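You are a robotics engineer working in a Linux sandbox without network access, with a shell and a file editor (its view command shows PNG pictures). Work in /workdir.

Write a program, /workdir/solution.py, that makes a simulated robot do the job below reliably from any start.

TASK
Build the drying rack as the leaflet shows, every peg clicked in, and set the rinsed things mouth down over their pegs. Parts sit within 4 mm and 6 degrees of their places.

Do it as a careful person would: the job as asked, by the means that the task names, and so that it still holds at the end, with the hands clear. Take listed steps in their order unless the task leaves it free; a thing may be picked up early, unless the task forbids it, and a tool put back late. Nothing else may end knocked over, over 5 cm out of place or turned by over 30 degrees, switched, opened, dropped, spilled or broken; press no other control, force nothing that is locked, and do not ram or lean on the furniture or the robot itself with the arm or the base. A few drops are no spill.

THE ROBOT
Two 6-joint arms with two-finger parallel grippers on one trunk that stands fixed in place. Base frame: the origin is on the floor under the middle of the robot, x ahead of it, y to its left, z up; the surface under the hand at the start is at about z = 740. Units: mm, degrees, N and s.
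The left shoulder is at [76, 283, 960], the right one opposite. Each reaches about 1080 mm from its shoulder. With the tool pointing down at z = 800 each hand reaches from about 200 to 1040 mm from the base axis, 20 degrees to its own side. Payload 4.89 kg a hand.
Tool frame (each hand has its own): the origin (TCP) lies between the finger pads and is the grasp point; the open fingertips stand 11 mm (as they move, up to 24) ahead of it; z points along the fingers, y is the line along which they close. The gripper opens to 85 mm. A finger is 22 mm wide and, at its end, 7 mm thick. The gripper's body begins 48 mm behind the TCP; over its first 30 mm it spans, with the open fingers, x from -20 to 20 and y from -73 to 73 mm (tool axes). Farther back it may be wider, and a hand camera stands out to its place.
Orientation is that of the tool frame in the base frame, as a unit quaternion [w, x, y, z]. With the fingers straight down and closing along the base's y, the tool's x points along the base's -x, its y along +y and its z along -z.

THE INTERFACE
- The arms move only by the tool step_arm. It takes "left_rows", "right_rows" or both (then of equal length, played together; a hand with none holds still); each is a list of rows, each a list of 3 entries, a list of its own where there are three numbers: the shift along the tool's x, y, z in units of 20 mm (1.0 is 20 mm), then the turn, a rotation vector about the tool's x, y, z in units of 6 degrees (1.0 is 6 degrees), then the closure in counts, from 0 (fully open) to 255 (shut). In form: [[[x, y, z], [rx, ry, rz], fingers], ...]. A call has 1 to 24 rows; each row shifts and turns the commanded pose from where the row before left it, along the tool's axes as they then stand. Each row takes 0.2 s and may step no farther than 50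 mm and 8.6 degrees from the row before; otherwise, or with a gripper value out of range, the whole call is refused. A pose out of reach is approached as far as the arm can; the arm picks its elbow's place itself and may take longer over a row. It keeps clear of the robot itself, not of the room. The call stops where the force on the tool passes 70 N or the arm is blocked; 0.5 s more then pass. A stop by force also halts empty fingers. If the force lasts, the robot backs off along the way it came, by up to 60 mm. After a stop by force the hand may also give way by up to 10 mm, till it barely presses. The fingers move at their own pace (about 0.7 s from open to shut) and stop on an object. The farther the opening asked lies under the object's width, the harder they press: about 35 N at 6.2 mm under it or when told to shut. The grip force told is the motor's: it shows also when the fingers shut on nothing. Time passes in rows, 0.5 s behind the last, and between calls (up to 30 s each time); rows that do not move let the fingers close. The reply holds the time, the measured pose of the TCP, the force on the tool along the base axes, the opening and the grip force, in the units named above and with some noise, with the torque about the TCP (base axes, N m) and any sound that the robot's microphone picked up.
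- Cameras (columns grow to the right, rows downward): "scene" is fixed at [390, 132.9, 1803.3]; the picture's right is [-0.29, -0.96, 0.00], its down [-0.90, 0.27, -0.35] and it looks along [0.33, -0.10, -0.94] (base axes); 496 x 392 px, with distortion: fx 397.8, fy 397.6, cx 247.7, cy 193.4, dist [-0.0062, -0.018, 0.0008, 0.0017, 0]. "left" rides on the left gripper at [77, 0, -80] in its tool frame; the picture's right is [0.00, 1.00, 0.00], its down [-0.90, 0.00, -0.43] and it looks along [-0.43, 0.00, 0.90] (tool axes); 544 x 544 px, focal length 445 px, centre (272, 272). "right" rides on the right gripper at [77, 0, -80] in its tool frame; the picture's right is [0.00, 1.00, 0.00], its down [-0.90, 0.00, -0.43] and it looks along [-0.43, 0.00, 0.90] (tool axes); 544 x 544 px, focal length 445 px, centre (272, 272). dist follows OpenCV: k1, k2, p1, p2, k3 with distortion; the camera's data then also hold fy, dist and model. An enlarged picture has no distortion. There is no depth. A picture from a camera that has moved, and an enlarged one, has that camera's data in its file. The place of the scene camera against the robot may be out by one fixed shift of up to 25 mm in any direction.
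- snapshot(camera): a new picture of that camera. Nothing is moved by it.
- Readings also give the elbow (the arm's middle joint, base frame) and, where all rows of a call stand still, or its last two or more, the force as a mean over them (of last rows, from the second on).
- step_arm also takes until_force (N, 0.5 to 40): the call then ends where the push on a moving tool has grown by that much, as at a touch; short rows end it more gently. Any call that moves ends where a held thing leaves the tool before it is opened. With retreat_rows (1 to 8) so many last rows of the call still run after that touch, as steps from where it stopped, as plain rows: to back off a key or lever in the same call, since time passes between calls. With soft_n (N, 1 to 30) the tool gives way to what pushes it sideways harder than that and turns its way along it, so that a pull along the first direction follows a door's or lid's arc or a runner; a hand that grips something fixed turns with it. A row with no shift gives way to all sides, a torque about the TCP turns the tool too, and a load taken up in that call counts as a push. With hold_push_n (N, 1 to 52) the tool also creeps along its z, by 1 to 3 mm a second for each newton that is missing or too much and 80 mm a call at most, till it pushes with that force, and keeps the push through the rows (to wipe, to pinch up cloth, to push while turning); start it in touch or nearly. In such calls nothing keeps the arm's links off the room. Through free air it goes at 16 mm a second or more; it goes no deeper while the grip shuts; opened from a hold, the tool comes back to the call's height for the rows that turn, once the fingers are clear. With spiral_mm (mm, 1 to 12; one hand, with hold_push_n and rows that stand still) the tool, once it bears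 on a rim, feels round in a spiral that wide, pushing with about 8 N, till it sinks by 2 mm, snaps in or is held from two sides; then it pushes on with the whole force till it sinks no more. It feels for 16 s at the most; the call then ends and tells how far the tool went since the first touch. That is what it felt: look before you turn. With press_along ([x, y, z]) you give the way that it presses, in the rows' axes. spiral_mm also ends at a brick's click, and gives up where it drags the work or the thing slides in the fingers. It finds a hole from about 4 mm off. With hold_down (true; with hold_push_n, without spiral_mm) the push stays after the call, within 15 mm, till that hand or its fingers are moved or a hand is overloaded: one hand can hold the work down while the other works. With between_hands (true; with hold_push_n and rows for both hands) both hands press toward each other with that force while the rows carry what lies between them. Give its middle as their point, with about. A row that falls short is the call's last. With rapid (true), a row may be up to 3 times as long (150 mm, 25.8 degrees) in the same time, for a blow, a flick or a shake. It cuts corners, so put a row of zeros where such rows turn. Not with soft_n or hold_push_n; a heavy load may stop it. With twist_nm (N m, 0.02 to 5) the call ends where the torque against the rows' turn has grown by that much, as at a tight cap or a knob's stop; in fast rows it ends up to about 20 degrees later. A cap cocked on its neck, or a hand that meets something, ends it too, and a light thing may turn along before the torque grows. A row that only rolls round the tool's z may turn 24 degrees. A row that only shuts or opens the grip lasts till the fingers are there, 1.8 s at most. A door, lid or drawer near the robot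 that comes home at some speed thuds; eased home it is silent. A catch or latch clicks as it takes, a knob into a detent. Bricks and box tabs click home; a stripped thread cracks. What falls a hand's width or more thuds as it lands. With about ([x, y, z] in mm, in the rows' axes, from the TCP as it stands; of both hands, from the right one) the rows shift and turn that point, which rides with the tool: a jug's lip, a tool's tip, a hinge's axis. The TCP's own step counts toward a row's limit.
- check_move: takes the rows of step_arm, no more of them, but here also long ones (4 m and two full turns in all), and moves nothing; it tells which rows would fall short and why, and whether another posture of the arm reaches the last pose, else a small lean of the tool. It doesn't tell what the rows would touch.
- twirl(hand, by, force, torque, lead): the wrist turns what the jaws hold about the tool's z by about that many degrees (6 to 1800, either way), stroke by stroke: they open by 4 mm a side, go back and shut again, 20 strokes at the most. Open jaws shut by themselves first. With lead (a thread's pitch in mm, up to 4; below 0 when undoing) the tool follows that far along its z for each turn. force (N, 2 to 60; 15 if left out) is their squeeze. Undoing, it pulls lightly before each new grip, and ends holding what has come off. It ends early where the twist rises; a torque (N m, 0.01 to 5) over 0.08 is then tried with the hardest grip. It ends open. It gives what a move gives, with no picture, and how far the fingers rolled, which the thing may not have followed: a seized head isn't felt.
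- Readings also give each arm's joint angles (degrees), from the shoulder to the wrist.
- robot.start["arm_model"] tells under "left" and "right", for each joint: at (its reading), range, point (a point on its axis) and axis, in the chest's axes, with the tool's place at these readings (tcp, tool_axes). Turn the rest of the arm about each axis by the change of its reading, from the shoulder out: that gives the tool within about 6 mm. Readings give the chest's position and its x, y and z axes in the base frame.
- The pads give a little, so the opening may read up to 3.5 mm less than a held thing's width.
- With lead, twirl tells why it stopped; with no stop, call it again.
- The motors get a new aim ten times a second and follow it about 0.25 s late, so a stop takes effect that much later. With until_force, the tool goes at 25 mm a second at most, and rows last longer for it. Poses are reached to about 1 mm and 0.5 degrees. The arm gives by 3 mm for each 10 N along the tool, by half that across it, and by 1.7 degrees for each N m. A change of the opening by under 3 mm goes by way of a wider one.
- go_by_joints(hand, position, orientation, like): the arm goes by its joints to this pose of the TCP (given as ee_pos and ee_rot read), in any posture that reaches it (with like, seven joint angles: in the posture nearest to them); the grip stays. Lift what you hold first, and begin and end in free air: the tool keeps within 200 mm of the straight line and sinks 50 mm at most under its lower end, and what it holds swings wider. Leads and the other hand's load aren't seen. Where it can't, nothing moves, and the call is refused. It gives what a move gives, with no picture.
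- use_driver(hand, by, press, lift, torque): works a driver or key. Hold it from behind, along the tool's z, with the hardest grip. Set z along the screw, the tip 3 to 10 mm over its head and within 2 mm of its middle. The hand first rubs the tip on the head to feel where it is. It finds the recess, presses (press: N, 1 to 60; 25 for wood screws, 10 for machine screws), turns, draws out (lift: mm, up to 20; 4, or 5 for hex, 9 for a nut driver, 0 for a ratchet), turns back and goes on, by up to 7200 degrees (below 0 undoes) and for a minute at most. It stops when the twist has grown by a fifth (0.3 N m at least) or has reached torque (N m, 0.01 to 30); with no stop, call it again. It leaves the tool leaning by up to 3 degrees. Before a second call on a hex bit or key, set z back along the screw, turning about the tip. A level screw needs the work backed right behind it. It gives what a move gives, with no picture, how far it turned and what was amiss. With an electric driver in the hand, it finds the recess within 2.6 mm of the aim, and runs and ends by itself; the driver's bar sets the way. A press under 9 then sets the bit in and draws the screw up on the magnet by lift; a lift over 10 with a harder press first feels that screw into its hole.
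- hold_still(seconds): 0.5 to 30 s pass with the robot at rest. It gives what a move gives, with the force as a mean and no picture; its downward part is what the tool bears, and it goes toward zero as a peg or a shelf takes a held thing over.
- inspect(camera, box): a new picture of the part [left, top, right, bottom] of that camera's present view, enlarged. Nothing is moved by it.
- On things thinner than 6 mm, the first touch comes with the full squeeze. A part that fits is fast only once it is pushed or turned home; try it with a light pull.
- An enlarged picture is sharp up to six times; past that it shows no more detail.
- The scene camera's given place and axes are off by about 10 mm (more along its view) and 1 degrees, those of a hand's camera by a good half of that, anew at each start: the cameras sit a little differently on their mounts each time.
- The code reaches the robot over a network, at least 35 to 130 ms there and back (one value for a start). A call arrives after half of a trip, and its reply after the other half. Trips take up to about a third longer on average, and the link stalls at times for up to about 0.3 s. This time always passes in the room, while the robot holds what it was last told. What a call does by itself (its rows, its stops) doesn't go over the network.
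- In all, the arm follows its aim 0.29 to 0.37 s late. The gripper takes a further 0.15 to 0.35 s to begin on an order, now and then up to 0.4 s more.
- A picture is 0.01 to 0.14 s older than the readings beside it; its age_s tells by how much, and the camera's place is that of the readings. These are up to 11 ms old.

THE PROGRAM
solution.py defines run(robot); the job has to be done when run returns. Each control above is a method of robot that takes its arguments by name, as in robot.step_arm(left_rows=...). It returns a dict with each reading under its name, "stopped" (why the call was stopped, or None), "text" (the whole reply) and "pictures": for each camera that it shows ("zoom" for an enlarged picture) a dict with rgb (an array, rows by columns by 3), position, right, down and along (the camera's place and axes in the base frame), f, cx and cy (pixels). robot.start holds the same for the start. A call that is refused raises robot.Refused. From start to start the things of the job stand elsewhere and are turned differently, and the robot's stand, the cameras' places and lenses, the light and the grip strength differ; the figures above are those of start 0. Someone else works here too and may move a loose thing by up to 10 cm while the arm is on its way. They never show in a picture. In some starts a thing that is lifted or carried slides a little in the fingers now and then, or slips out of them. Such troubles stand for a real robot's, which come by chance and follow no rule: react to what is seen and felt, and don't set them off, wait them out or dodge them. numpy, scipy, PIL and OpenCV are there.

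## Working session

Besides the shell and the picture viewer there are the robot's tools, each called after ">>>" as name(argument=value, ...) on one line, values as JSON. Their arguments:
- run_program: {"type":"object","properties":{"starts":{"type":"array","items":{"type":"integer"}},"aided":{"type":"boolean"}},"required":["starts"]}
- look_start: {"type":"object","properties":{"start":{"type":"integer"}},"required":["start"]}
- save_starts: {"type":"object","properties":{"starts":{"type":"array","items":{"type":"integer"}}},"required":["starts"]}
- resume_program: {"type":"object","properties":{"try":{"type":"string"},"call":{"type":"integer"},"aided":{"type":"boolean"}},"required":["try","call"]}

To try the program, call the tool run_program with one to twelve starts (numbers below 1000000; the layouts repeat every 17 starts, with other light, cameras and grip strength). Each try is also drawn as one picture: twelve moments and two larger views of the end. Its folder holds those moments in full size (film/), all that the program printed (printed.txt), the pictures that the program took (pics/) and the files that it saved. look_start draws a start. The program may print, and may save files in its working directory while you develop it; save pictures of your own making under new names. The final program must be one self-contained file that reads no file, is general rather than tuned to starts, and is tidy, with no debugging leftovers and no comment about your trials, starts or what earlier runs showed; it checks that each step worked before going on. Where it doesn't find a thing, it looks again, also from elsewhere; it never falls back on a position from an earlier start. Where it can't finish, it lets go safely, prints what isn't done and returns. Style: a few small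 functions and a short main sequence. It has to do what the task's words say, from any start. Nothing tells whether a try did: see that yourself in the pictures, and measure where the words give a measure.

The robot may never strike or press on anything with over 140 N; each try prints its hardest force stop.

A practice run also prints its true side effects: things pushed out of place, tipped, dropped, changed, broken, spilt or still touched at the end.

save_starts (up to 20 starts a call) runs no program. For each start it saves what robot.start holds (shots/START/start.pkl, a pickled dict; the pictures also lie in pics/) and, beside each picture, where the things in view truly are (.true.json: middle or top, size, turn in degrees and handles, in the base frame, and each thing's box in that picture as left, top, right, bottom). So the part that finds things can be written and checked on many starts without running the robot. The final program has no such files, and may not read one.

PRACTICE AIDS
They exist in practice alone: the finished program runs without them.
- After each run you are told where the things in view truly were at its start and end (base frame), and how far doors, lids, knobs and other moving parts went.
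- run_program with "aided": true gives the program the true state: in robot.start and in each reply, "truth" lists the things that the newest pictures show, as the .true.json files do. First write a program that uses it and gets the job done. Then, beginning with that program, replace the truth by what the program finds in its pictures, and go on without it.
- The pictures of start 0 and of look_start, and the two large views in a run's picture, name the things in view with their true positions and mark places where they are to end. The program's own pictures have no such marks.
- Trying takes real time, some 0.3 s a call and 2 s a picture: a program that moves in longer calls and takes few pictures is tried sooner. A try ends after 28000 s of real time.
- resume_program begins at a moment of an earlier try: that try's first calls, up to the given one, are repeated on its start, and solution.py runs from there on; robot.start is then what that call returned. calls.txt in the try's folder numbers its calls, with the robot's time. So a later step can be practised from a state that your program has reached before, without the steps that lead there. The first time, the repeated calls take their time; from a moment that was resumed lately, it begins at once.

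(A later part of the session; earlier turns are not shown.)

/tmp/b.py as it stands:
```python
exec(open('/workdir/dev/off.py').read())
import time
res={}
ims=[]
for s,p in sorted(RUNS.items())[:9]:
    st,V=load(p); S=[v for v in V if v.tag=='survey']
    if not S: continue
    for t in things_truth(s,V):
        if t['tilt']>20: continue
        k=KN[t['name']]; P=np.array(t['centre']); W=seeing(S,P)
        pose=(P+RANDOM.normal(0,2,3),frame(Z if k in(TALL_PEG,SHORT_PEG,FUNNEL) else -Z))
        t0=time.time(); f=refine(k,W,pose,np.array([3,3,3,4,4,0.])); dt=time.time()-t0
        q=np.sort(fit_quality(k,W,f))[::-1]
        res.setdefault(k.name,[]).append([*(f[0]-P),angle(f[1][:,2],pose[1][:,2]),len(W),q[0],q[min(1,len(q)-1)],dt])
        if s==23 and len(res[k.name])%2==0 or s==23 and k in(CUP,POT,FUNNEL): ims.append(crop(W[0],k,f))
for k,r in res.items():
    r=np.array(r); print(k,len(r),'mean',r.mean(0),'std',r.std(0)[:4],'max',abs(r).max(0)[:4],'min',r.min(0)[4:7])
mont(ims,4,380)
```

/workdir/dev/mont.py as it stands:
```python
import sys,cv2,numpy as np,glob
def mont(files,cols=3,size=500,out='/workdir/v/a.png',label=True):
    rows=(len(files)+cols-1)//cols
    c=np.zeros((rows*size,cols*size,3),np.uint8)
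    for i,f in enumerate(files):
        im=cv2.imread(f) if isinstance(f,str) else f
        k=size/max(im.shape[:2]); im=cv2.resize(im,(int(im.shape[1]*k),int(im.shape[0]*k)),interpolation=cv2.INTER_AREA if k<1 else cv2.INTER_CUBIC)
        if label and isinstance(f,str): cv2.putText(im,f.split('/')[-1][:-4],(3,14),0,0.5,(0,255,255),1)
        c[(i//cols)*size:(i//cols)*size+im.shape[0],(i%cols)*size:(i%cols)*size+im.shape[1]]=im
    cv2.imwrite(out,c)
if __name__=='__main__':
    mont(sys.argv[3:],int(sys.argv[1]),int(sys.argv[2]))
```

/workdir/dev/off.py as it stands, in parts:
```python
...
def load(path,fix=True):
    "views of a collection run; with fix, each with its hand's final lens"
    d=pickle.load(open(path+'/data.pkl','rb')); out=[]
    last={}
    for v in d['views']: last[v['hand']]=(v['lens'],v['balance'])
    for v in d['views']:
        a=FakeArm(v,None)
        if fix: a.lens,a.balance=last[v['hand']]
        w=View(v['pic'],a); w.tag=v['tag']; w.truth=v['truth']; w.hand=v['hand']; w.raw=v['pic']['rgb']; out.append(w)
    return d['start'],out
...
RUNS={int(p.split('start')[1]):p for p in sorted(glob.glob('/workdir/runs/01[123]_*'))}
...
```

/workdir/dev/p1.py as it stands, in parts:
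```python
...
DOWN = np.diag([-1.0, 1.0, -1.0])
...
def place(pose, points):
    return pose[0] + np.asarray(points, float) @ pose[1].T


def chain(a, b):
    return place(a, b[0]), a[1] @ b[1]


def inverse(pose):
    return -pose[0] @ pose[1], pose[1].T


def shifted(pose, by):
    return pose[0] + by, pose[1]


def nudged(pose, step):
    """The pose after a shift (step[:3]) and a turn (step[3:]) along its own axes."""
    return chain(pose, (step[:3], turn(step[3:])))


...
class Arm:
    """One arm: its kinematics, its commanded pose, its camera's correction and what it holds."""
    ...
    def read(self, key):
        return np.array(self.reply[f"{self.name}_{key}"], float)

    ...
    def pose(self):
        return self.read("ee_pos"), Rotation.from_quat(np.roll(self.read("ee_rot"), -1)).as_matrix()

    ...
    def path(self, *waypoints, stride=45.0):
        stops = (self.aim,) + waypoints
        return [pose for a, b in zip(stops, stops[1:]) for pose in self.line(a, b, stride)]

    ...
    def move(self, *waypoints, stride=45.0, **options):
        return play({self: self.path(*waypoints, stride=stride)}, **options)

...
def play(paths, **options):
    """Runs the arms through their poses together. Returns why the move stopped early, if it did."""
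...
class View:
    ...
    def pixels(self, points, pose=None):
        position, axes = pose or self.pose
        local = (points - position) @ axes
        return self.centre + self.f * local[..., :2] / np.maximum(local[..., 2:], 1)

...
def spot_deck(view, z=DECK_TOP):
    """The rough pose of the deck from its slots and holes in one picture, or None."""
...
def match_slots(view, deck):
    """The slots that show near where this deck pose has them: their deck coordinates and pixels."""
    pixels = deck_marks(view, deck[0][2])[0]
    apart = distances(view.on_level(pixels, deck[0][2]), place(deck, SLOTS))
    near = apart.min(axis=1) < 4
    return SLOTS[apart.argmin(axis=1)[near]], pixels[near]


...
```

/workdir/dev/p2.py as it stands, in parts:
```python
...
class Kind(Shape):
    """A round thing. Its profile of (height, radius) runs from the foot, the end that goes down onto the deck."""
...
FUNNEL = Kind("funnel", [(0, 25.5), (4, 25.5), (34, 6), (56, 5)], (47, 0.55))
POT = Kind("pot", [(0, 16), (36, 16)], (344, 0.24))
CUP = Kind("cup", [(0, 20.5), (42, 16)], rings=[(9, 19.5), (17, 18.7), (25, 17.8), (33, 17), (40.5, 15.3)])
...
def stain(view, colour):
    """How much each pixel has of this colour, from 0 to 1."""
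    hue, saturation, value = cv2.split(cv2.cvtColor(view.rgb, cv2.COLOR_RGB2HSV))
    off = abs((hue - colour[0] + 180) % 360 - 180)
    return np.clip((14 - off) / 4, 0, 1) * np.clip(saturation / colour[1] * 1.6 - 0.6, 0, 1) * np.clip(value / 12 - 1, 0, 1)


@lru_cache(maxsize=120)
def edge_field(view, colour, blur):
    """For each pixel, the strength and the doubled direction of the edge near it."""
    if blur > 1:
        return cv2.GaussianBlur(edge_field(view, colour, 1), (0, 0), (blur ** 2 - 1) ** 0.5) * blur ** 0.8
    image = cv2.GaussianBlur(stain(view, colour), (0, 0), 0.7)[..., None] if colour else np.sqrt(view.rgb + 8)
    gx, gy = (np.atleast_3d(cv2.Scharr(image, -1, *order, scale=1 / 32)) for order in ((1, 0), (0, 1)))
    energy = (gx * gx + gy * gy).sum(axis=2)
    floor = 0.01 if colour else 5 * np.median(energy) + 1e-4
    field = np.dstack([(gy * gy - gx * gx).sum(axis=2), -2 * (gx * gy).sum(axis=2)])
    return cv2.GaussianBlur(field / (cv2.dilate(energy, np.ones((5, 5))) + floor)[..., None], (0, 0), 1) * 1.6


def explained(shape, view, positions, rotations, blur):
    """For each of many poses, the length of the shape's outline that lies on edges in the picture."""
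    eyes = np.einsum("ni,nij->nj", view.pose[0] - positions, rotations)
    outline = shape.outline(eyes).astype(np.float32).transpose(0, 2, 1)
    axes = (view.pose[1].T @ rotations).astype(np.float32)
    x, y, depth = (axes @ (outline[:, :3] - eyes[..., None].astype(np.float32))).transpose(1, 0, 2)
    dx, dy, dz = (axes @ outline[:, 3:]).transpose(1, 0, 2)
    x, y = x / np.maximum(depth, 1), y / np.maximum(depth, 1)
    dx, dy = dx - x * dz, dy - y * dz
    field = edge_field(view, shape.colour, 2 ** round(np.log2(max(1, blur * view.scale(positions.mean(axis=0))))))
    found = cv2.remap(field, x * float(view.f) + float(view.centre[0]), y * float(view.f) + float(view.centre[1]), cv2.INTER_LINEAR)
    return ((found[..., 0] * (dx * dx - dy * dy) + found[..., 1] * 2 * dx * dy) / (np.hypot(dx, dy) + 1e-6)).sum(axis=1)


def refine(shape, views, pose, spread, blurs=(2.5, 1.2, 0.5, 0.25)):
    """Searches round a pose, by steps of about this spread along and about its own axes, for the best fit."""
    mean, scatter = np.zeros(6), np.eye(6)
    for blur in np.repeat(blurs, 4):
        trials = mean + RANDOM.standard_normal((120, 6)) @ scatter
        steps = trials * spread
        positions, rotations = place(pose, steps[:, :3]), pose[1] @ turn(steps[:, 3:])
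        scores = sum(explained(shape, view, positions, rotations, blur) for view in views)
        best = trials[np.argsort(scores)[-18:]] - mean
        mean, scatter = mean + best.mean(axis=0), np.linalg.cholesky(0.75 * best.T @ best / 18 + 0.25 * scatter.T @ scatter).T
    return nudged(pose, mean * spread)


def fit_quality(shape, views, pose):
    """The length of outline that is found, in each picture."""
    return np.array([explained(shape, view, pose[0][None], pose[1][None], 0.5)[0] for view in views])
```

View /workdir/v/a.png

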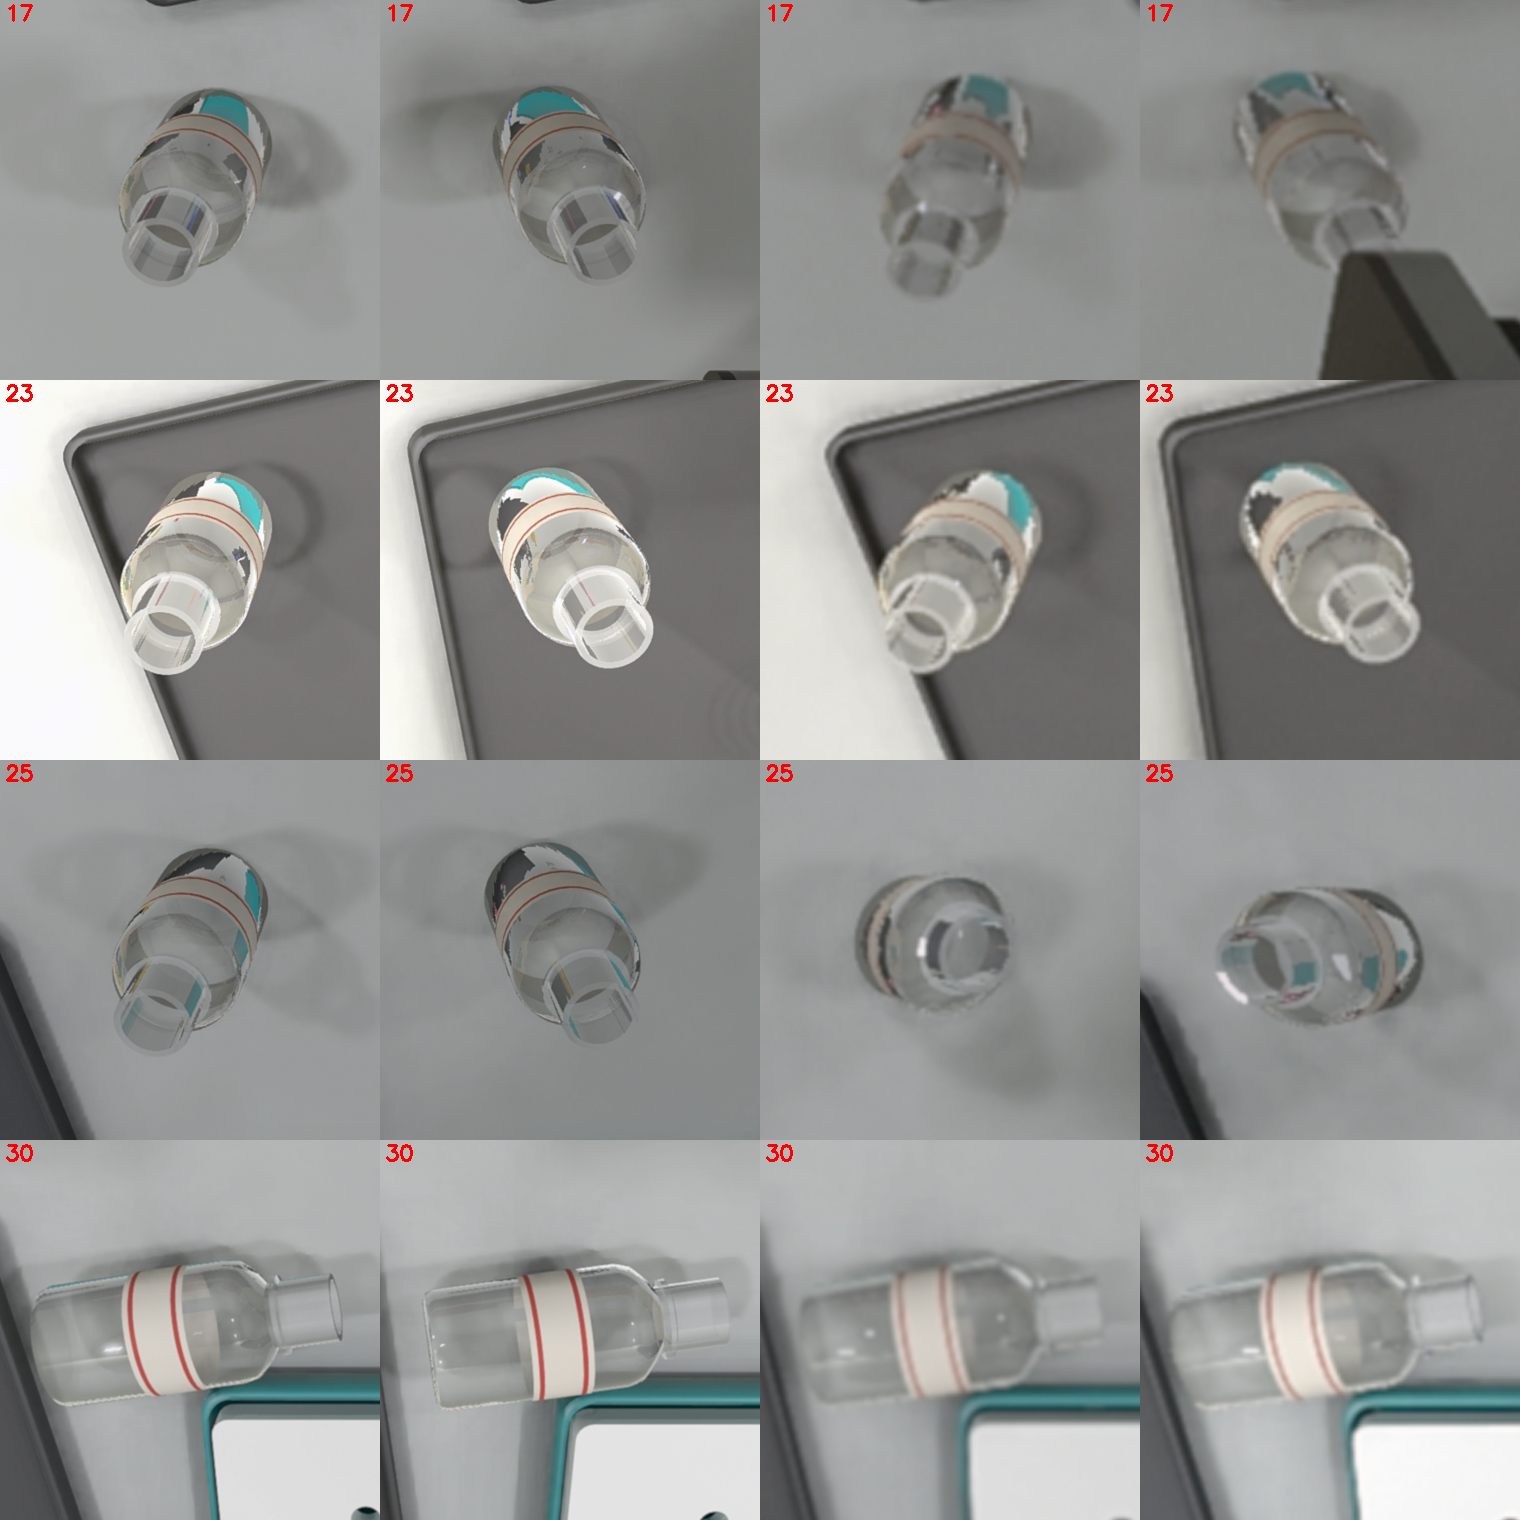

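```bash
cd /workdir; sed -i 's|W=seeing(S,P)$|W=seeing(S,P)\n        if len(W)<2: print("few views",s,k.name,P,len(W)); continue|' /tmp/b.py; python /tmp/b.py
```

```text
few views 20 bottle [ 354. -288.  780.] 0
few views 22 cup [ 398. -291.  761.] 1
bottle 31 mean [  0.05   0.17  -0.31   1.44   3.32 215.4  173.3    0.09] std [1.46 1.32 2.99 1.1 ] max [ 4.98  3.9  12.45  4.63] min [  2.   106.23  86.78]
cup 7 mean [  0.44   0.13  -0.41   2.97   3.29 252.16 191.07   0.08] std [1.23 1.6  3.39 2.74] max [2.01 2.66 6.17 7.58] min [  2.   194.68 147.84]
funnel 8 mean [ -2.31  -0.08  -0.12   6.61   2.62 207.53 154.02   0.06] std [3.77 1.67 2.66 7.56] max [10.25  3.17  5.12 22.73] min [  2.   134.74  72.79]
pot 8 mean [ -0.03   0.13  -0.36   3.24   3.38 100.23  76.8    0.06] std [1.3  1.02 2.97 2.47] max [2.85 2.1  6.99 7.39] min [ 2.   74.64 51.1 ]
tall peg 27 mean [ -0.12  -0.48   0.09   2.21   4.52 109.73  99.46   0.07] std [1.45 1.78 1.75 1.86] max [4.03 5.69 4.06 7.18] min [ 2.   81.06 56.14]
short peg 22 mean [-0.53 -0.95  0.84  6.52  4.73 86.27 79.07  0.06] std [1.07 1.56 1.71 6.52] max [ 3.66  5.35  4.54 23.85] min [ 2.   54.94 49.4 ]
```

```bash
cd /workdir; sed -i 's/np.repeat(blurs, 4)/np.repeat(blurs, 8)/; s/(120, 6)/(200, 6)/; s/\[-18:\]/[-40:]/; s|0.75 \* best.T @ best / 18 + 0.25|0.6 * best.T @ best / 40 + 0.4|' dev/p2.py; sed -i 's/blurs=(2.5, 1.2, 0.5, 0.25)/blurs=(1.8, 0.9, 0.45, 0.25)/' dev/p2.py
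python - <<'EOF'
s=open('/tmp/b.py').read()
s=s.replace("q[min(1,len(q)-1)],dt])","q[min(1,len(q)-1)],dt,q.sum()-fit_quality(k,W,refine(k,W,(P,pose[1]),np.array([.5,.5,.5,.5,.5,0]),(.45,.25))).sum()])").replace("r.min(0)[4:7]","r.min(0)[[4,5,6,8]]")
open('/tmp/b.py','w').write(s)
EOF
python /tmp/b.py
```

```text
few views 20 bottle [ 354. -288.  780.] 0
few views 22 cup [ 398. -291.  761.] 1
bottle 31 mean [  0.03   0.16   0.16   1.43   3.32 216.59 172.67   0.23   2.06] std [1.49 1.29 2.02 1.13] max [5.07 3.72 5.39 5.02] min [  2.   126.55  67.97  -0.39]
cup 7 mean [  0.04   0.36   1.53   2.93   3.29 248.99 187.89   0.22  11.31] std [1.16 1.27 3.58 2.76] max [2.01 2.65 7.7  7.57] min [  2.   194.71 147.83 -10.15]
funnel 8 mean [ -0.78   0.16  -0.09   6.47   2.62 207.49 156.45   0.13   7.23] std [3.59 1.5  3.25 5.73] max [ 7.02  3.07  6.32 13.92] min [  2.   134.99  73.74   0.04]
pot 8 mean [ -0.03   0.13  -0.37   3.24   3.38 100.44  76.65   0.11   5.08] std [1.29 1.03 2.97 2.4 ] max [2.84 2.09 6.97 7.28] min [ 2.   75.08 51.24 -7.47]
tall peg 27 mean [ -0.06  -0.45   0.07   2.11   4.52 109.08  99.04   0.18   2.81] std [1.39 1.79 1.74 1.82] max [3.97 5.68 4.07 7.18] min [ 2.   80.96 56.36 -0.27]
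short peg 22 mean [-0.49 -0.94  0.78  6.58  4.73 86.34 79.03  0.14  3.68] std [1.05 1.55 1.77 6.54] max [ 3.6   5.34  4.54 23.86] min [ 2.   55.52 49.36 -0.21]
```

```bash
cd /workdir; cat > dev/e20.py <<'EOF'
def run(robot):
    L=Arm(robot,'left'); np.set_printoptions(precision=2,suppress=True)
    y=200
    for still in (0,1,2,3,0,1,2,3):
        y=620-y; goal=(np.array([500,y,1050.]),DOWN)
        L.aim=L.pose
        play({L:L.path(goal)+[goal]*still}); a=L.pose[0]
        L.reply=robot.snapshot(camera='left'); b=L.pose[0]; age=L.reply['pictures']['left']['age_s']
        L.reply=robot.hold_still(seconds=1); c=L.pose[0]
        print(still,a-c,b-c,age,'final',c-goal[0])
    for i in range(6):
        goal=(np.array([500,y,1050.-30*(i%2==0)]),DOWN); L.aim=L.pose
        play({L:L.path(goal,stride=15)+[goal]}); print(L.pose[0]-goal[0],Rotation.from_matrix(L.pose[1]@DOWN).as_rotvec(degrees=True))
    print(L.reply['left_ee_rot'],L.reply['text'])
EOF
cat dev/p1.py dev/e20.py > solution.py
```

```text
(no output)
```

>>> run_program(starts=[26], aided=true)

```text
start 26: the program crashed; ended at 3 s after 2 calls; force stops 0; side effects: none; picture: runs/014_start26/film.png
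truly, at the start (base frame, mm): drip tray middle [665.0, -38.0, 748.0], turned -90.0 degrees; peg deck middle [569.0, 295.0, 765.0], turned -27.0 degrees; rinsed bottle middle [446.0, -298.0, 780.0], turned 168.0 degrees; rinsed bottle middle [722.0, -269.0, 784.0], turned 6.0 degrees; rinsed bottle middle [645.0, -345.0, 784.0], turned -172.0 degrees; rinsed bottle middle [893.0, -351.0, 780.0], turned 174.0 degrees; measuring cup middle [677.0, -496.0, 761.0], turned -56.0 degrees; yellow funnel middle [491.0, -217.0, 768.0], turned 168.0 degrees; lens pot middle [451.0, -35.0, 758.0], turned -42.0 degrees; tall peg middle [789.0, 231.0, 764.0], turned -103.0 degrees; tall peg middle [874.0, 343.0, 771.0], turned 129.0 degrees; tall peg middle [497.0, 36.0, 771.0], turned 63.0 degrees; tall peg middle [556.0, 26.0, 771.0], turned 122.0 degrees; short peg middle [783.0, 370.0, 751.0], turned 175.0 degrees; short peg middle [769.0, -85.0, 756.0], turned 37.0 degrees; job tray middle [685.0, -313.0, 746.0], turned -78.0 degrees
truly, at the end (base frame, mm): drip tray middle [665.0, -38.0, 748.0], turned -90.0 degrees; peg deck middle [569.0, 295.0, 765.0], turned -27.0 degrees; rinsed bottle middle [446.0, -298.0, 780.0], turned 168.0 degrees; rinsed bottle middle [722.0, -269.0, 784.0], turned 6.0 degrees; rinsed bottle middle [645.0, -345.0, 784.0], turned -172.0 degrees; rinsed bottle middle [893.0, -351.0, 780.0], turned 174.0 degrees; measuring cup middle [677.0, -496.0, 761.0], turned -56.0 degrees; yellow funnel middle [491.0, -217.0, 768.0], turned 168.0 degrees; lens pot middle [451.0, -35.0, 758.0], turned -42.0 degrees; tall peg middle [789.0, 231.0, 764.0], turned -103.0 degrees; tall peg middle [874.0, 343.0, 771.0], turned 129.0 degrees; tall peg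 middle [497.0, 36.0, 771.0], turned 63.0 degrees; tall peg middle [556.0, 26.0, 771.0], turned 122.0 degrees; short peg middle [783.0, 370.0, 751.0], turned 175.0 degrees; short peg middle [771.0, 465.0, 756.0], turned 54.0 degrees; short peg middle [769.0, -85.0, 756.0], turned 37.0 degrees
Traceback (most recent call last):
  File "solution.py", line 311, in run
    L.reply=robot.snapshot(camera='left'); b=L.pose[0]; age=L.reply['pictures']['left']['age_s']
                                             ^^^^^^
  File "solution.py", line 100, in pose
    return self.read("ee_pos"), Rotation.from_quat(np.roll(self.read("ee_rot"), -1)).as_matrix()
           ~~~~~~~~~^^^^^^^^^^
  File "solution.py", line 96, in read
    return np.array(self.reply[f"{self.name}_{key}"], float)
                    ~~~~~~~~~~^^^^^^^^^^^^^^^^^^^^^^
KeyError: 'left_ee_pos'
```

```bash
cd /workdir; sed -i "s/L.reply=robot.snapshot(camera='left'); b=L.pose\[0\]; age=L.reply\['pictures'\]\['left'\]\['age_s'\]/b=a; age=0/" dev/e20.py; cat dev/p1.py dev/e20.py > solution.py
```

```text
(no output)
```

>>> run_program(starts=[26])

```text
start 26: the program ran to its end; ended at 42 s after 22 calls; force stops 0; side effects: none; picture: runs/015_start26/film.png
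truly, at the start (base frame, mm): drip tray middle [665.0, -38.0, 748.0], turned -90.0 degrees; peg deck middle [569.0, 295.0, 765.0], turned -27.0 degrees; rinsed bottle middle [446.0, -298.0, 780.0], turned 168.0 degrees; rinsed bottle middle [722.0, -269.0, 784.0], turned 6.0 degrees; rinsed bottle middle [645.0, -345.0, 784.0], turned -172.0 degrees; rinsed bottle middle [893.0, -351.0, 780.0], turned 174.0 degrees; measuring cup middle [677.0, -496.0, 761.0], turned -56.0 degrees; yellow funnel middle [491.0, -217.0, 768.0], turned 168.0 degrees; lens pot middle [451.0, -35.0, 758.0], turned -42.0 degrees; tall peg middle [789.0, 231.0, 764.0], turned -103.0 degrees; tall peg middle [874.0, 343.0, 771.0], turned 129.0 degrees; tall peg middle [497.0, 36.0, 771.0], turned 63.0 degrees; tall peg middle [556.0, 26.0, 771.0], turned 122.0 degrees; short peg middle [783.0, 370.0, 751.0], turned 175.0 degrees; short peg middle [769.0, -85.0, 756.0], turned 37.0 degrees; job tray middle [685.0, -313.0, 746.0], turned -78.0 degrees
truly, at the end (base frame, mm): drip tray middle [665.0, -38.0, 748.0], turned -90.0 degrees; peg deck middle [569.0, 295.0, 765.0], turned -27.0 degrees; rinsed bottle middle [446.0, -298.0, 780.0], turned 168.0 degrees; rinsed bottle middle [722.0, -269.0, 784.0], turned 6.0 degrees; rinsed bottle middle [645.0, -345.0, 784.0], turned -172.0 degrees; rinsed bottle middle [893.0, -351.0, 780.0], turned 174.0 degrees; measuring cup middle [677.0, -496.0, 761.0], turned -56.0 degrees; yellow funnel middle [491.0, -217.0, 768.0], turned 168.0 degrees; lens pot middle [451.0, -35.0, 758.0], turned -42.0 degrees; tall peg middle [789.0, 231.0, 764.0], turned -103.0 degrees; tall peg middle [874.0, 343.0, 771.0], turned 129.0 degrees; tall peg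 middle [497.0, 36.0, 771.0], turned 63.0 degrees; tall peg middle [556.0, 26.0, 771.0], turned 122.0 degrees; short peg middle [783.0, 370.0, 751.0], turned 175.0 degrees; short peg middle [771.0, 465.0, 756.0], turned 54.0 degrees; short peg middle [769.0, -85.0, 756.0], turned 37.0 degrees
0 [0.  0.3 0.1] [0.  0.3 0.1] 0 final [-1.2  1.1 -2.2]
1 [ 0.  -0.1  0. ] [ 0.  -0.1  0. ] 0 final [ 1.1 -1.8  1.9]
2 [ 0.   0.1 -0.1] [ 0.   0.1 -0.1] 0 final [1.6 1.6 0.8]
3 [0. 0. 0.] [0. 0. 0.] 0 final [-1.   0.4 -2.5]
0 [-0.2  0.1  0. ] [-0.2  0.1  0. ] 0 final [-1.9  0.6  1.1]
1 [ 0.  -0.2  0. ] [ 0.  -0.2  0. ] 0 final [ 2.  -1.1  1.4]
2 [0. 0. 0.] [0. 0. 0.] 0 final [-0.4 -2.2 -2.8]
3 [ 0.  -0.1  0. ] [ 0.  -0.1  0. ] 0 final [3.5 3.9 0.9]
[-1.4 -1.   0.9] [-0.11 -0.11  0.  ]
[-2.3 -1.9 -0.3] [0.11 0.46 0.  ]
[-0.2  1.3  1.3] [-0.11 -0.11  0.  ]
[-0.3 -1.4 -0.7] [-0.11 -0.11  0.  ]
[1.3 0.  1.4] [-0.11 -0.11  0.  ]
[ 0.  -0.8  0.6] [0.46 0.23 0.  ]
[-0.002, 0.0, 1.0, 0.004] t: 41.6
left_ee_pos: [500.0, 199.2, 1050.6]
left_ee_rot: [-0.002, 0.0, 1.0, 0.004]
left_ft_force: [-0.2, 0.2, 0.7]
left_moment: [0.0, 0.01, 0.0]
left_finger_gap: 85.3
left_finger_force: 0.1
left_joint angles: [11.1, -0.8, 0.0, 104.3, 103.2, 90.5, 11.1]
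left_elbow: [49.3, 412.9, 1386.9]
right_ee_pos: [674.4, -375.6, 1045.5]
right_ee_rot: [0.0, -0.001, 1.0, -0.001]
right_ft_force: [-0.1, 0.1, 0.4]
right_moment: [0.01, 0.01, 0.0]
right_finger_gap: 85.1
right_finger_force: 0.1
right_joint angles: [-8.4, 16.1, 0.0, 85.8, 102.0, 90.1, -8.4]
right_elbow: [177.4, -428.0, 1368.2]
left joints allow a turn about the tool's z of: [180.0, -160.0]
chest position: [0.1, 0.1, 960.0]
chest axes: [[1.0, 0.0, 0.0], [0.0, 1.0, 0.0], [0.0, 0.0, 1.0]]
```

```bash
cd /workdir; cat > dev/e20.py <<'EOF'
def run(robot):
    L=Arm(robot,'left'); np.set_printoptions(precision=1,suppress=True,linewidth=200)
    goal=(np.array([600,100,950.]),DOWN)
    def err(g): return np.r_[L.pose[0]-g[0],Rotation.from_matrix(L.pose[1]@g[1].T).as_rotvec(degrees=True)*10]
    def series(name,steps,**o):
        E=[]
        for d in steps:
            g=shifted(L.aim,np.array(d,float)); L.move(g,**o); E.append(err(g))
        E=np.array(E); print(name,'mean',E.mean(0),'std',E.std(0),'x:',E[:,0])
    L.move(goal); print(err(goal))
    series('zero',[(0,0,0)]*5)
    series('0.2',[(.2,0,0),(-.2,0,0)]*4)
    series('1',[(1,0,0),(-1,0,0)]*4)
    series('5',[(0,0,5),(0,0,-5)]*4)
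    series('30',[(0,0,30),(0,0,-30)]*4)
    series('30f',[(0,0,30),(0,0,-30)]*4,until_force=10)
    series('200',[(0,200,0),(0,-200,0)]*4)
    series('zero',[(0,0,0)]*3)
EOF
cat dev/p1.py dev/e20.py > solution.py
```

```text
(no output)
```

>>> run_program(starts=[26,20], aided=true)

```text
start 26: the program ran to its end; ended at 77 s after 57 calls; force stops 0; side effects: none; picture: runs/016_start26/film.png
truly, at the start (base frame, mm): drip tray middle [665.0, -38.0, 748.0], turned -90.0 degrees; peg deck middle [569.0, 295.0, 765.0], turned -27.0 degrees; rinsed bottle middle [446.0, -298.0, 780.0], turned 168.0 degrees; rinsed bottle middle [722.0, -269.0, 784.0], turned 6.0 degrees; rinsed bottle middle [645.0, -345.0, 784.0], turned -172.0 degrees; rinsed bottle middle [893.0, -351.0, 780.0], turned 174.0 degrees; measuring cup middle [677.0, -496.0, 761.0], turned -56.0 degrees; yellow funnel middle [491.0, -217.0, 768.0], turned 168.0 degrees; lens pot middle [451.0, -35.0, 758.0], turned -42.0 degrees; tall peg middle [789.0, 231.0, 764.0], turned -103.0 degrees; tall peg middle [874.0, 343.0, 771.0], turned 129.0 degrees; tall peg middle [497.0, 36.0, 771.0], turned 63.0 degrees; tall peg middle [556.0, 26.0, 771.0], turned 122.0 degrees; short peg middle [783.0, 370.0, 751.0], turned 175.0 degrees; short peg middle [769.0, -85.0, 756.0], turned 37.0 degrees; job tray middle [685.0, -313.0, 746.0], turned -78.0 degrees
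truly, at the end (base frame, mm): drip tray middle [665.0, -38.0, 748.0], turned -90.0 degrees; peg deck middle [569.0, 295.0, 765.0], turned -27.0 degrees; rinsed bottle middle [446.0, -298.0, 780.0], turned 168.0 degrees; rinsed bottle middle [722.0, -269.0, 784.0], turned 6.0 degrees; rinsed bottle middle [645.0, -345.0, 784.0], turned -172.0 degrees; rinsed bottle middle [893.0, -351.0, 780.0], turned 174.0 degrees; measuring cup middle [677.0, -496.0, 761.0], turned -56.0 degrees; yellow funnel middle [491.0, -217.0, 768.0], turned 168.0 degrees; lens pot middle [451.0, -35.0, 758.0], turned -42.0 degrees; tall peg middle [789.0, 231.0, 764.0], turned -103.0 degrees; tall peg middle [874.0, 343.0, 771.0], turned 129.0 degrees; tall peg middle [497.0, 36.0, 771.0], turned 63.0 degrees; tall peg middle [556.0, 26.0, 771.0], turned 122.0 degrees; short peg middle [783.0, 370.0, 751.0], turned 175.0 degrees; short peg middle [771.0, 465.0, 756.0], turned 54.0 degrees; short peg middle [769.0, -85.0, 756.0], turned 37.0 degrees
[ 1.7  3.  -1.7  0.   1.1  0. ]
zero mean [ 1.5  3.  -1.2  0.   0.   0.5] std [0.  0.  0.  0.  0.  0.6] x: [1.5 1.5 1.5 1.5 1.5]
0.2 mean [ 0.2  0.6 -0.3  0.   0.   1.1] std [0.6 1.  0.6 0.  0.  0. ] x: [ 1.   1.   0.6 -0.4 -0.6 -0.3  0.2  0.3]
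1 mean [ 0.2 -0.   0.9  0.   0.   1.1] std [0.5 0.4 0.1 0.  0.  0. ] x: [-0.4  0.6 -0.4 -0.3  0.5  0.5  0.4  1. ]
5 mean [-0.4 -0.5  0.8  0.   0.   1.1] std [0.4 0.4 0.3 0.  0.  0. ] x: [ 0.4 -0.6 -0.8 -0.8 -0.7  0.1 -0.1 -0.8]
30 mean [-0.   0.4 -0.1  0.  -0.3  1.1] std [1.2 1.6 1.4 0.  0.5 0. ] x: [-1.4 -2.2  0.2  0.7 -0.9  1.4  1.5  0.4]
30f mean [ 0.1 -2.   0.9  0.   0.   1.1] std [0.9 1.8 0.7 0.  0.  0. ] x: [ 1.7 -0.3 -0.2  1.   0.6  0.1 -0.2 -1.7]
200 mean [ 0.1 -0.3  0.6 -0.3 -0.1  1.1] std [1.5 1.9 1.5 0.8 0.4 0. ] x: [ 1.7  0.6  0.  -1.6 -0.8  1.1  2.4 -2.3]
zero mean [-2.3  0.8  1.6  0.   0.   1.1] std [0. 0. 0. 0. 0. 0.] x: [-2.3 -2.3 -2.3]

start 20: the program ran to its end; ended at 69 s after 57 calls; force stops 0; side effects: none; picture: runs/016_start20/film.png
truly, at the start (base frame, mm): drip tray middle [615.0, -88.0, 748.0], turned -90.0 degrees; peg deck middle [581.0, 288.0, 765.0], turned 88.0 degrees; rinsed bottle middle [488.0, -215.0, 780.0], turned -21.0 degrees; rinsed bottle middle [861.0, -391.0, 780.0], turned 74.0 degrees; rinsed bottle middle [737.0, -530.0, 780.0], turned -27.0 degrees; rinsed bottle middle [354.0, -288.0, 780.0], turned -116.0 degrees; measuring cup middle [650.0, -273.0, 765.0], turned -13.0 degrees; yellow funnel middle [428.0, -324.0, 768.0], turned 153.0 degrees; lens pot middle [647.0, -525.0, 758.0], turned -157.0 degrees; tall peg middle [553.0, 94.0, 783.0], turned -8.0 degrees; tall peg middle [836.0, 224.0, 771.0], turned 85.0 degrees; tall peg middle [767.0, 401.0, 771.0], turned 179.0 degrees; tall peg middle [516.0, 134.0, 775.0], turned 36.0 degrees; short peg middle [739.0, 158.0, 762.0], turned 31.0 degrees; short peg middle [771.0, 326.0, 760.0], turned -40.0 degrees; short peg middle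 [728.0, 229.0, 774.0], turned 37.0 degrees
truly, at the end (base frame, mm): drip tray middle [615.0, -88.0, 748.0], turned -90.0 degrees; peg deck middle [581.0, 288.0, 765.0], turned 88.0 degrees; rinsed bottle middle [488.0, -215.0, 780.0], turned -21.0 degrees; rinsed bottle middle [861.0, -391.0, 780.0], turned 74.0 degrees; rinsed bottle middle [737.0, -530.0, 780.0], turned -27.0 degrees; rinsed bottle middle [354.0, -288.0, 780.0], turned -116.0 degrees; measuring cup middle [650.0, -273.0, 765.0], turned -13.0 degrees; yellow funnel middle [428.0, -324.0, 768.0], turned 153.0 degrees; lens pot middle [647.0, -525.0, 758.0], turned -157.0 degrees; tall peg middle [553.0, 94.0, 783.0], turned -8.0 degrees; tall peg middle [836.0, 224.0, 771.0], turned 85.0 degrees; tall peg middle [767.0, 401.0, 771.0], turned 179.0 degrees; tall peg middle [516.0, 134.0, 775.0], turned 36.0 degrees; short peg middle [739.0, 158.0, 762.0], turned 31.0 degrees; short peg middle [771.0, 326.0, 760.0], turned -40.0 degrees; short peg middle [728.0, 229.0, 774.0], turned 37.0 degrees
[-0.1 -0.9  0.   2.3  0.   1.1]
zero mean [-0.1 -0.6  0.1  0.   0.   0. ] std [0. 0. 0. 0. 0. 0.] x: [-0.1 -0.1 -0.1 -0.1 -0.1]
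0.2 mean [-0.2 -0.6  0.1  0.   0.   0. ] std [0.1 0.  0.  0.  0.  0. ] x: [-0.3 -0.1 -0.3 -0.1 -0.3 -0.1 -0.3 -0.1]
1 mean [ 0.1 -0.2  0.1  0.   0.   0. ] std [0.1 0.2 0.2 0.  0.  0. ] x: [ 0.3  0.2  0.   0.  -0.1  0.2  0.2  0. ]
5 mean [ 0.2 -0.4  0.   0.   0.   0. ] std [0.2 0.4 0.1 0.  0.  0. ] x: [ 0.3 -0.2  0.4  0.1  0.1  0.3  0.3  0.3]
30 mean [-0.3  0.  -0.4  0.   0.   0. ] std [0.4 0.4 0.4 0.  0.  0. ] x: [-0.8 -0.5 -0.6 -0.6 -0.3  0.4  0.1  0.1]
30f mean [ 0.2 -0.3 -0.1  0.   0.   0. ] std [0.2 0.2 0.3 0.  0.  0. ] x: [0.  0.5 0.6 0.2 0.3 0.2 0.1 0. ]
200 mean [-0.1 -0.5 -0.2 -0.1 -0.3  0.4] std [0.6 0.9 0.6 2.2 0.5 0.6] x: [ 0.1  0.4 -0.5 -1.2  0.2  0.5 -0.6  0.2]
zero mean [ 0.3 -1.9  0.4  0.   0.   0. ] std [0. 0. 0. 0. 0. 0.] x: [0.3 0.3 0.3]
```

```bash
cd /workdir
cat > /tmp/recal.py <<'EOF'
exec(open('/workdir/dev/off.py').read())
out={}
for s,p in sorted(RUNS.items()):
    st,V=load(p)
    for hand,tag in(('left','calL'),('right','calR')):
        A=[v for v in V if v.tag==tag]; B=[v for v in V if v.tag=='survey' and v.hand==hand]
        if not B: continue
        groups=[A,B] if hand=='left' else [A+B]
        M=[];D=[]
        for g,G in enumerate(groups):
            seen=[(v,d) for v in G if (d:=spot_deck(v))]
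            if seen: D.append(seen[0][1]); M+=[(len(D)-1,v,*match_slots(v,d)) for v,d in seen]
        def misses(x):
            return np.concatenate([(v.pixels(place(nudged(D[g],x[6+6*g:12+6*g]),sl),nudged(v.stated,x[:6]))-px).ravel() for g,v,sl,px in M]+[x[:3]/100,x[3:6]/10,x[9::6]])
        f=least_squares(misses,least_squares(misses,np.zeros(6+6*len(D))).x,loss='cauchy',f_scale=.5)
        old=np.linalg.solve(np.eye(6),np.r_[chain(inverse(A[0].stated),A[0].pose)[0],Rotation.from_matrix(chain(inverse(A[0].stated),A[0].pose)[1]).as_rotvec(degrees=True)])
        print(s,hand,len(M),np.median(abs(f.fun)).round(2),f.x[:6]-old); out[s,hand]=f.x[:6]
pickle.dump(out,open('/workdir/dev/lens.pkl','wb'))
EOF
python /tmp/recal.py | head -16
python - <<'EOF'
s=open('/workdir/dev/off.py').read()
s=s.replace("    for v in d['views']:\n        a=FakeArm","""    LENS=pickle.load(open('/workdir/dev/lens.pkl','rb')); n=int(path.split('start')[1])
    for h in last:
        if (n,h) in LENS and os.path.basename(path)[:3] in('011','012','013'): last[h]=(LENS[n,h],last[h][1])
    for v in d['views']:
        a=FakeArm""")
open('/workdir/dev/off.py','w').write(s)
EOF
python /tmp/b.py
```

```text
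17 left 8 0.12 [ 0.41 -0.48 -0.01 -0.1  -0.07 -0.34]
17 right 7 0.14 [-0.85  0.94 -0.26  0.18  0.15  0.57]
18 left 7 0.09 [-0.02  0.05 -0.01  0.01  0.01  0.04]
18 right 7 0.14 [ 0.46  0.54 -0.    0.1  -0.09 -0.6 ]
19 left 7 0.07 [-0.27  1.35 -0.02  0.28  0.06 -0.86]
19 right 9 0.12 [ 0.65  0.51  0.03  0.1  -0.12 -0.67]
20 left 7 0.11 [-0.41  0.29 -0.02  0.06  0.07  0.99]
20 right 7 0.07 [ 0.9  -0.55 -0.01 -0.11 -0.2   0.64]
21 left 6 0.1 [-0.    0.01 -0.    0.   -0.    0.  ]
21 right 7 0.08 [-0.85  1.05 -0.11  0.21  0.17  0.28]
22 left 7 0.1 [-0.02 -0.35  0.02 -0.07 -0.   -0.57]
22 right 6 0.12 [ 0.18  1.49 -0.17  0.28 -0.04 -0.63]
23 left 7 0.1 [ 0.13  0.33  0.03  0.07 -0.04  0.53]
23 right 7 0.1 [-0.04 -1.36  0.08 -0.26 -0.    0.5 ]
25 left 7 0.11 [-0.2   0.    0.   -0.    0.04  0.12]
25 right 7 0.11 [ 0.75 -0.62 -0.1  -0.13 -0.14  0.86]
few views 20 bottle [ 354. -288.  780.] 0
few views 22 cup [ 398. -291.  761.] 1
bottle 31 mean [ -0.08   0.14   0.08   1.05   3.29 233.33 198.7    0.24   0.03] std [0.72 0.61 0.68 1.17] max [1.47 1.24 1.74 6.86] min [  2.   149.64 134.29  -1.38]
cup 7 mean [ -0.05   0.27   0.57   1.44   3.29 241.79 211.32   0.22   0.22] std [0.85 0.78 0.9  0.81] max [1.71 1.29 1.78 2.82] min [  2.   193.66 178.14  -0.11]
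funnel 8 mean [ -0.86   0.04   0.67   5.62   2.62 222.01 199.5    0.13   2.12] std [3.54 1.76 2.14 5.74] max [ 7.64  3.04  5.38 14.67] min [  2.   169.19 141.17  -0.19]
pot 8 mean [ -0.15   0.43   1.35   2.02   3.38 110.46  95.48   0.12   0.16] std [0.98 0.97 0.55 1.51] max [2.31 2.07 2.2  5.38] min [ 2.   76.82 73.29 -0.03]
tall peg 27 mean [ -0.19  -0.33   0.33   1.23   4.44 121.49 112.45   0.18   0.31] std [0.66 0.56 0.92 1.75] max [1.38 1.44 2.11 7.1 ] min [ 2.   89.58 72.34 -0.33]
short peg 22 mean [-0.24 -0.35  0.96  3.21  4.73 91.32 84.76  0.15  0.14] std [0.82 0.41 1.19 2.2 ] max [1.93 1.24 4.24 8.14] min [ 2.   60.73 48.81 -0.2 ]
```

```bash
cd /workdir; python - <<'EOF'
s=open('dev/p2.py').read()
a=s.index('@lru_cache(maxsize=120)'); b=s.index('def explained')
s=s[:a]+'''@lru_cache(maxsize=120)
def edge_field(view, colour, blur):
    """For each pixel, the strength and the doubled direction of the edge near it."""
    if blur > 1:
        return cv2.GaussianBlur(edge_field(view, colour, 1), (0, 0), (blur ** 2 - 1) ** 0.5) * blur ** 0.8
    if colour:
        return edge_field(view, None, 1) * cv2.dilate(cv2.blur(stain(view, colour), (3, 3)), np.ones((5, 5)))[..., None]
    gx, gy = (cv2.Scharr(np.sqrt(view.rgb + 8), -1, *order, scale=1 / 32) for order in ((1, 0), (0, 1)))
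    energy = (gx * gx + gy * gy).sum(axis=2)
    field = np.dstack([(gy * gy - gx * gx).sum(axis=2), -2 * (gx * gy).sum(axis=2)])
    nearby = cv2.dilate(energy, np.ones((5, 5))) + 5 * np.median(energy) + 1e-4
    return cv2.GaussianBlur(field / nearby[..., None], (0, 0), 1) * 1.6


'''+s[b:]
s=s.replace('POT = Kind("pot", [(0, 16), (36, 16)], (344, 0.24))','POT = Kind("pot", [(0, 16), (36, 16)], (344, 0.24), rings=[(0, 14.6)])')
open('dev/p2.py','w').write(s)
EOF
sed -i 's/if s==23 and len.*/if s==23 and (len(res[k.name])%4==0 or k in(CUP,POT,FUNNEL)): ims+=[crop(w,k,f) for w in W[:2]]/' /tmp/b.py; python /tmp/b.py
```

```text
few views 20 bottle [ 354. -288.  780.] 0
few views 22 cup [ 398. -291.  761.] 1
bottle 31 mean [ -0.08   0.14   0.08   1.05   3.29 233.33 198.71   0.23   0.03] std [0.72 0.61 0.68 1.17] max [1.47 1.24 1.74 6.86] min [  2.   149.64 134.29  -1.38]
cup 7 mean [ -0.05   0.27   0.57   1.44   3.29 241.79 211.32   0.22   0.22] std [0.85 0.78 0.9  0.81] max [1.71 1.29 1.78 2.82] min [  2.   193.66 178.14  -0.11]
funnel 8 mean [ -0.01   0.3   -0.46   0.92   2.62 276.58 248.94   0.12   0.1 ] std [0.36 0.67 1.24 0.63] max [0.86 1.16 2.4  2.24] min [  2.   253.67 235.1   -0.15]
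pot 8 mean [ -0.16   0.62   1.06   1.7    3.38 173.37 151.84   0.13   0.82] std [0.79 1.08 1.48 1.56] max [1.68 2.48 4.13 5.14] min [  2.   141.75  96.56  -0.12]
tall peg 27 mean [ -0.02  -0.26   0.48   0.38   4.44 146.05 135.27   0.21   0.12] std [0.62 0.39 0.84 0.23] max [0.97 0.96 2.   0.99] min [  2.   112.94 107.38  -0.15]
short peg 22 mean [ -0.04  -0.34   0.3    3.22   4.73 118.86 106.73   0.15   0.08] std [0.65 0.36 0.63 1.74] max [1.17 1.16 1.78 7.39] min [ 2.   90.15 75.18 -0.26]
```

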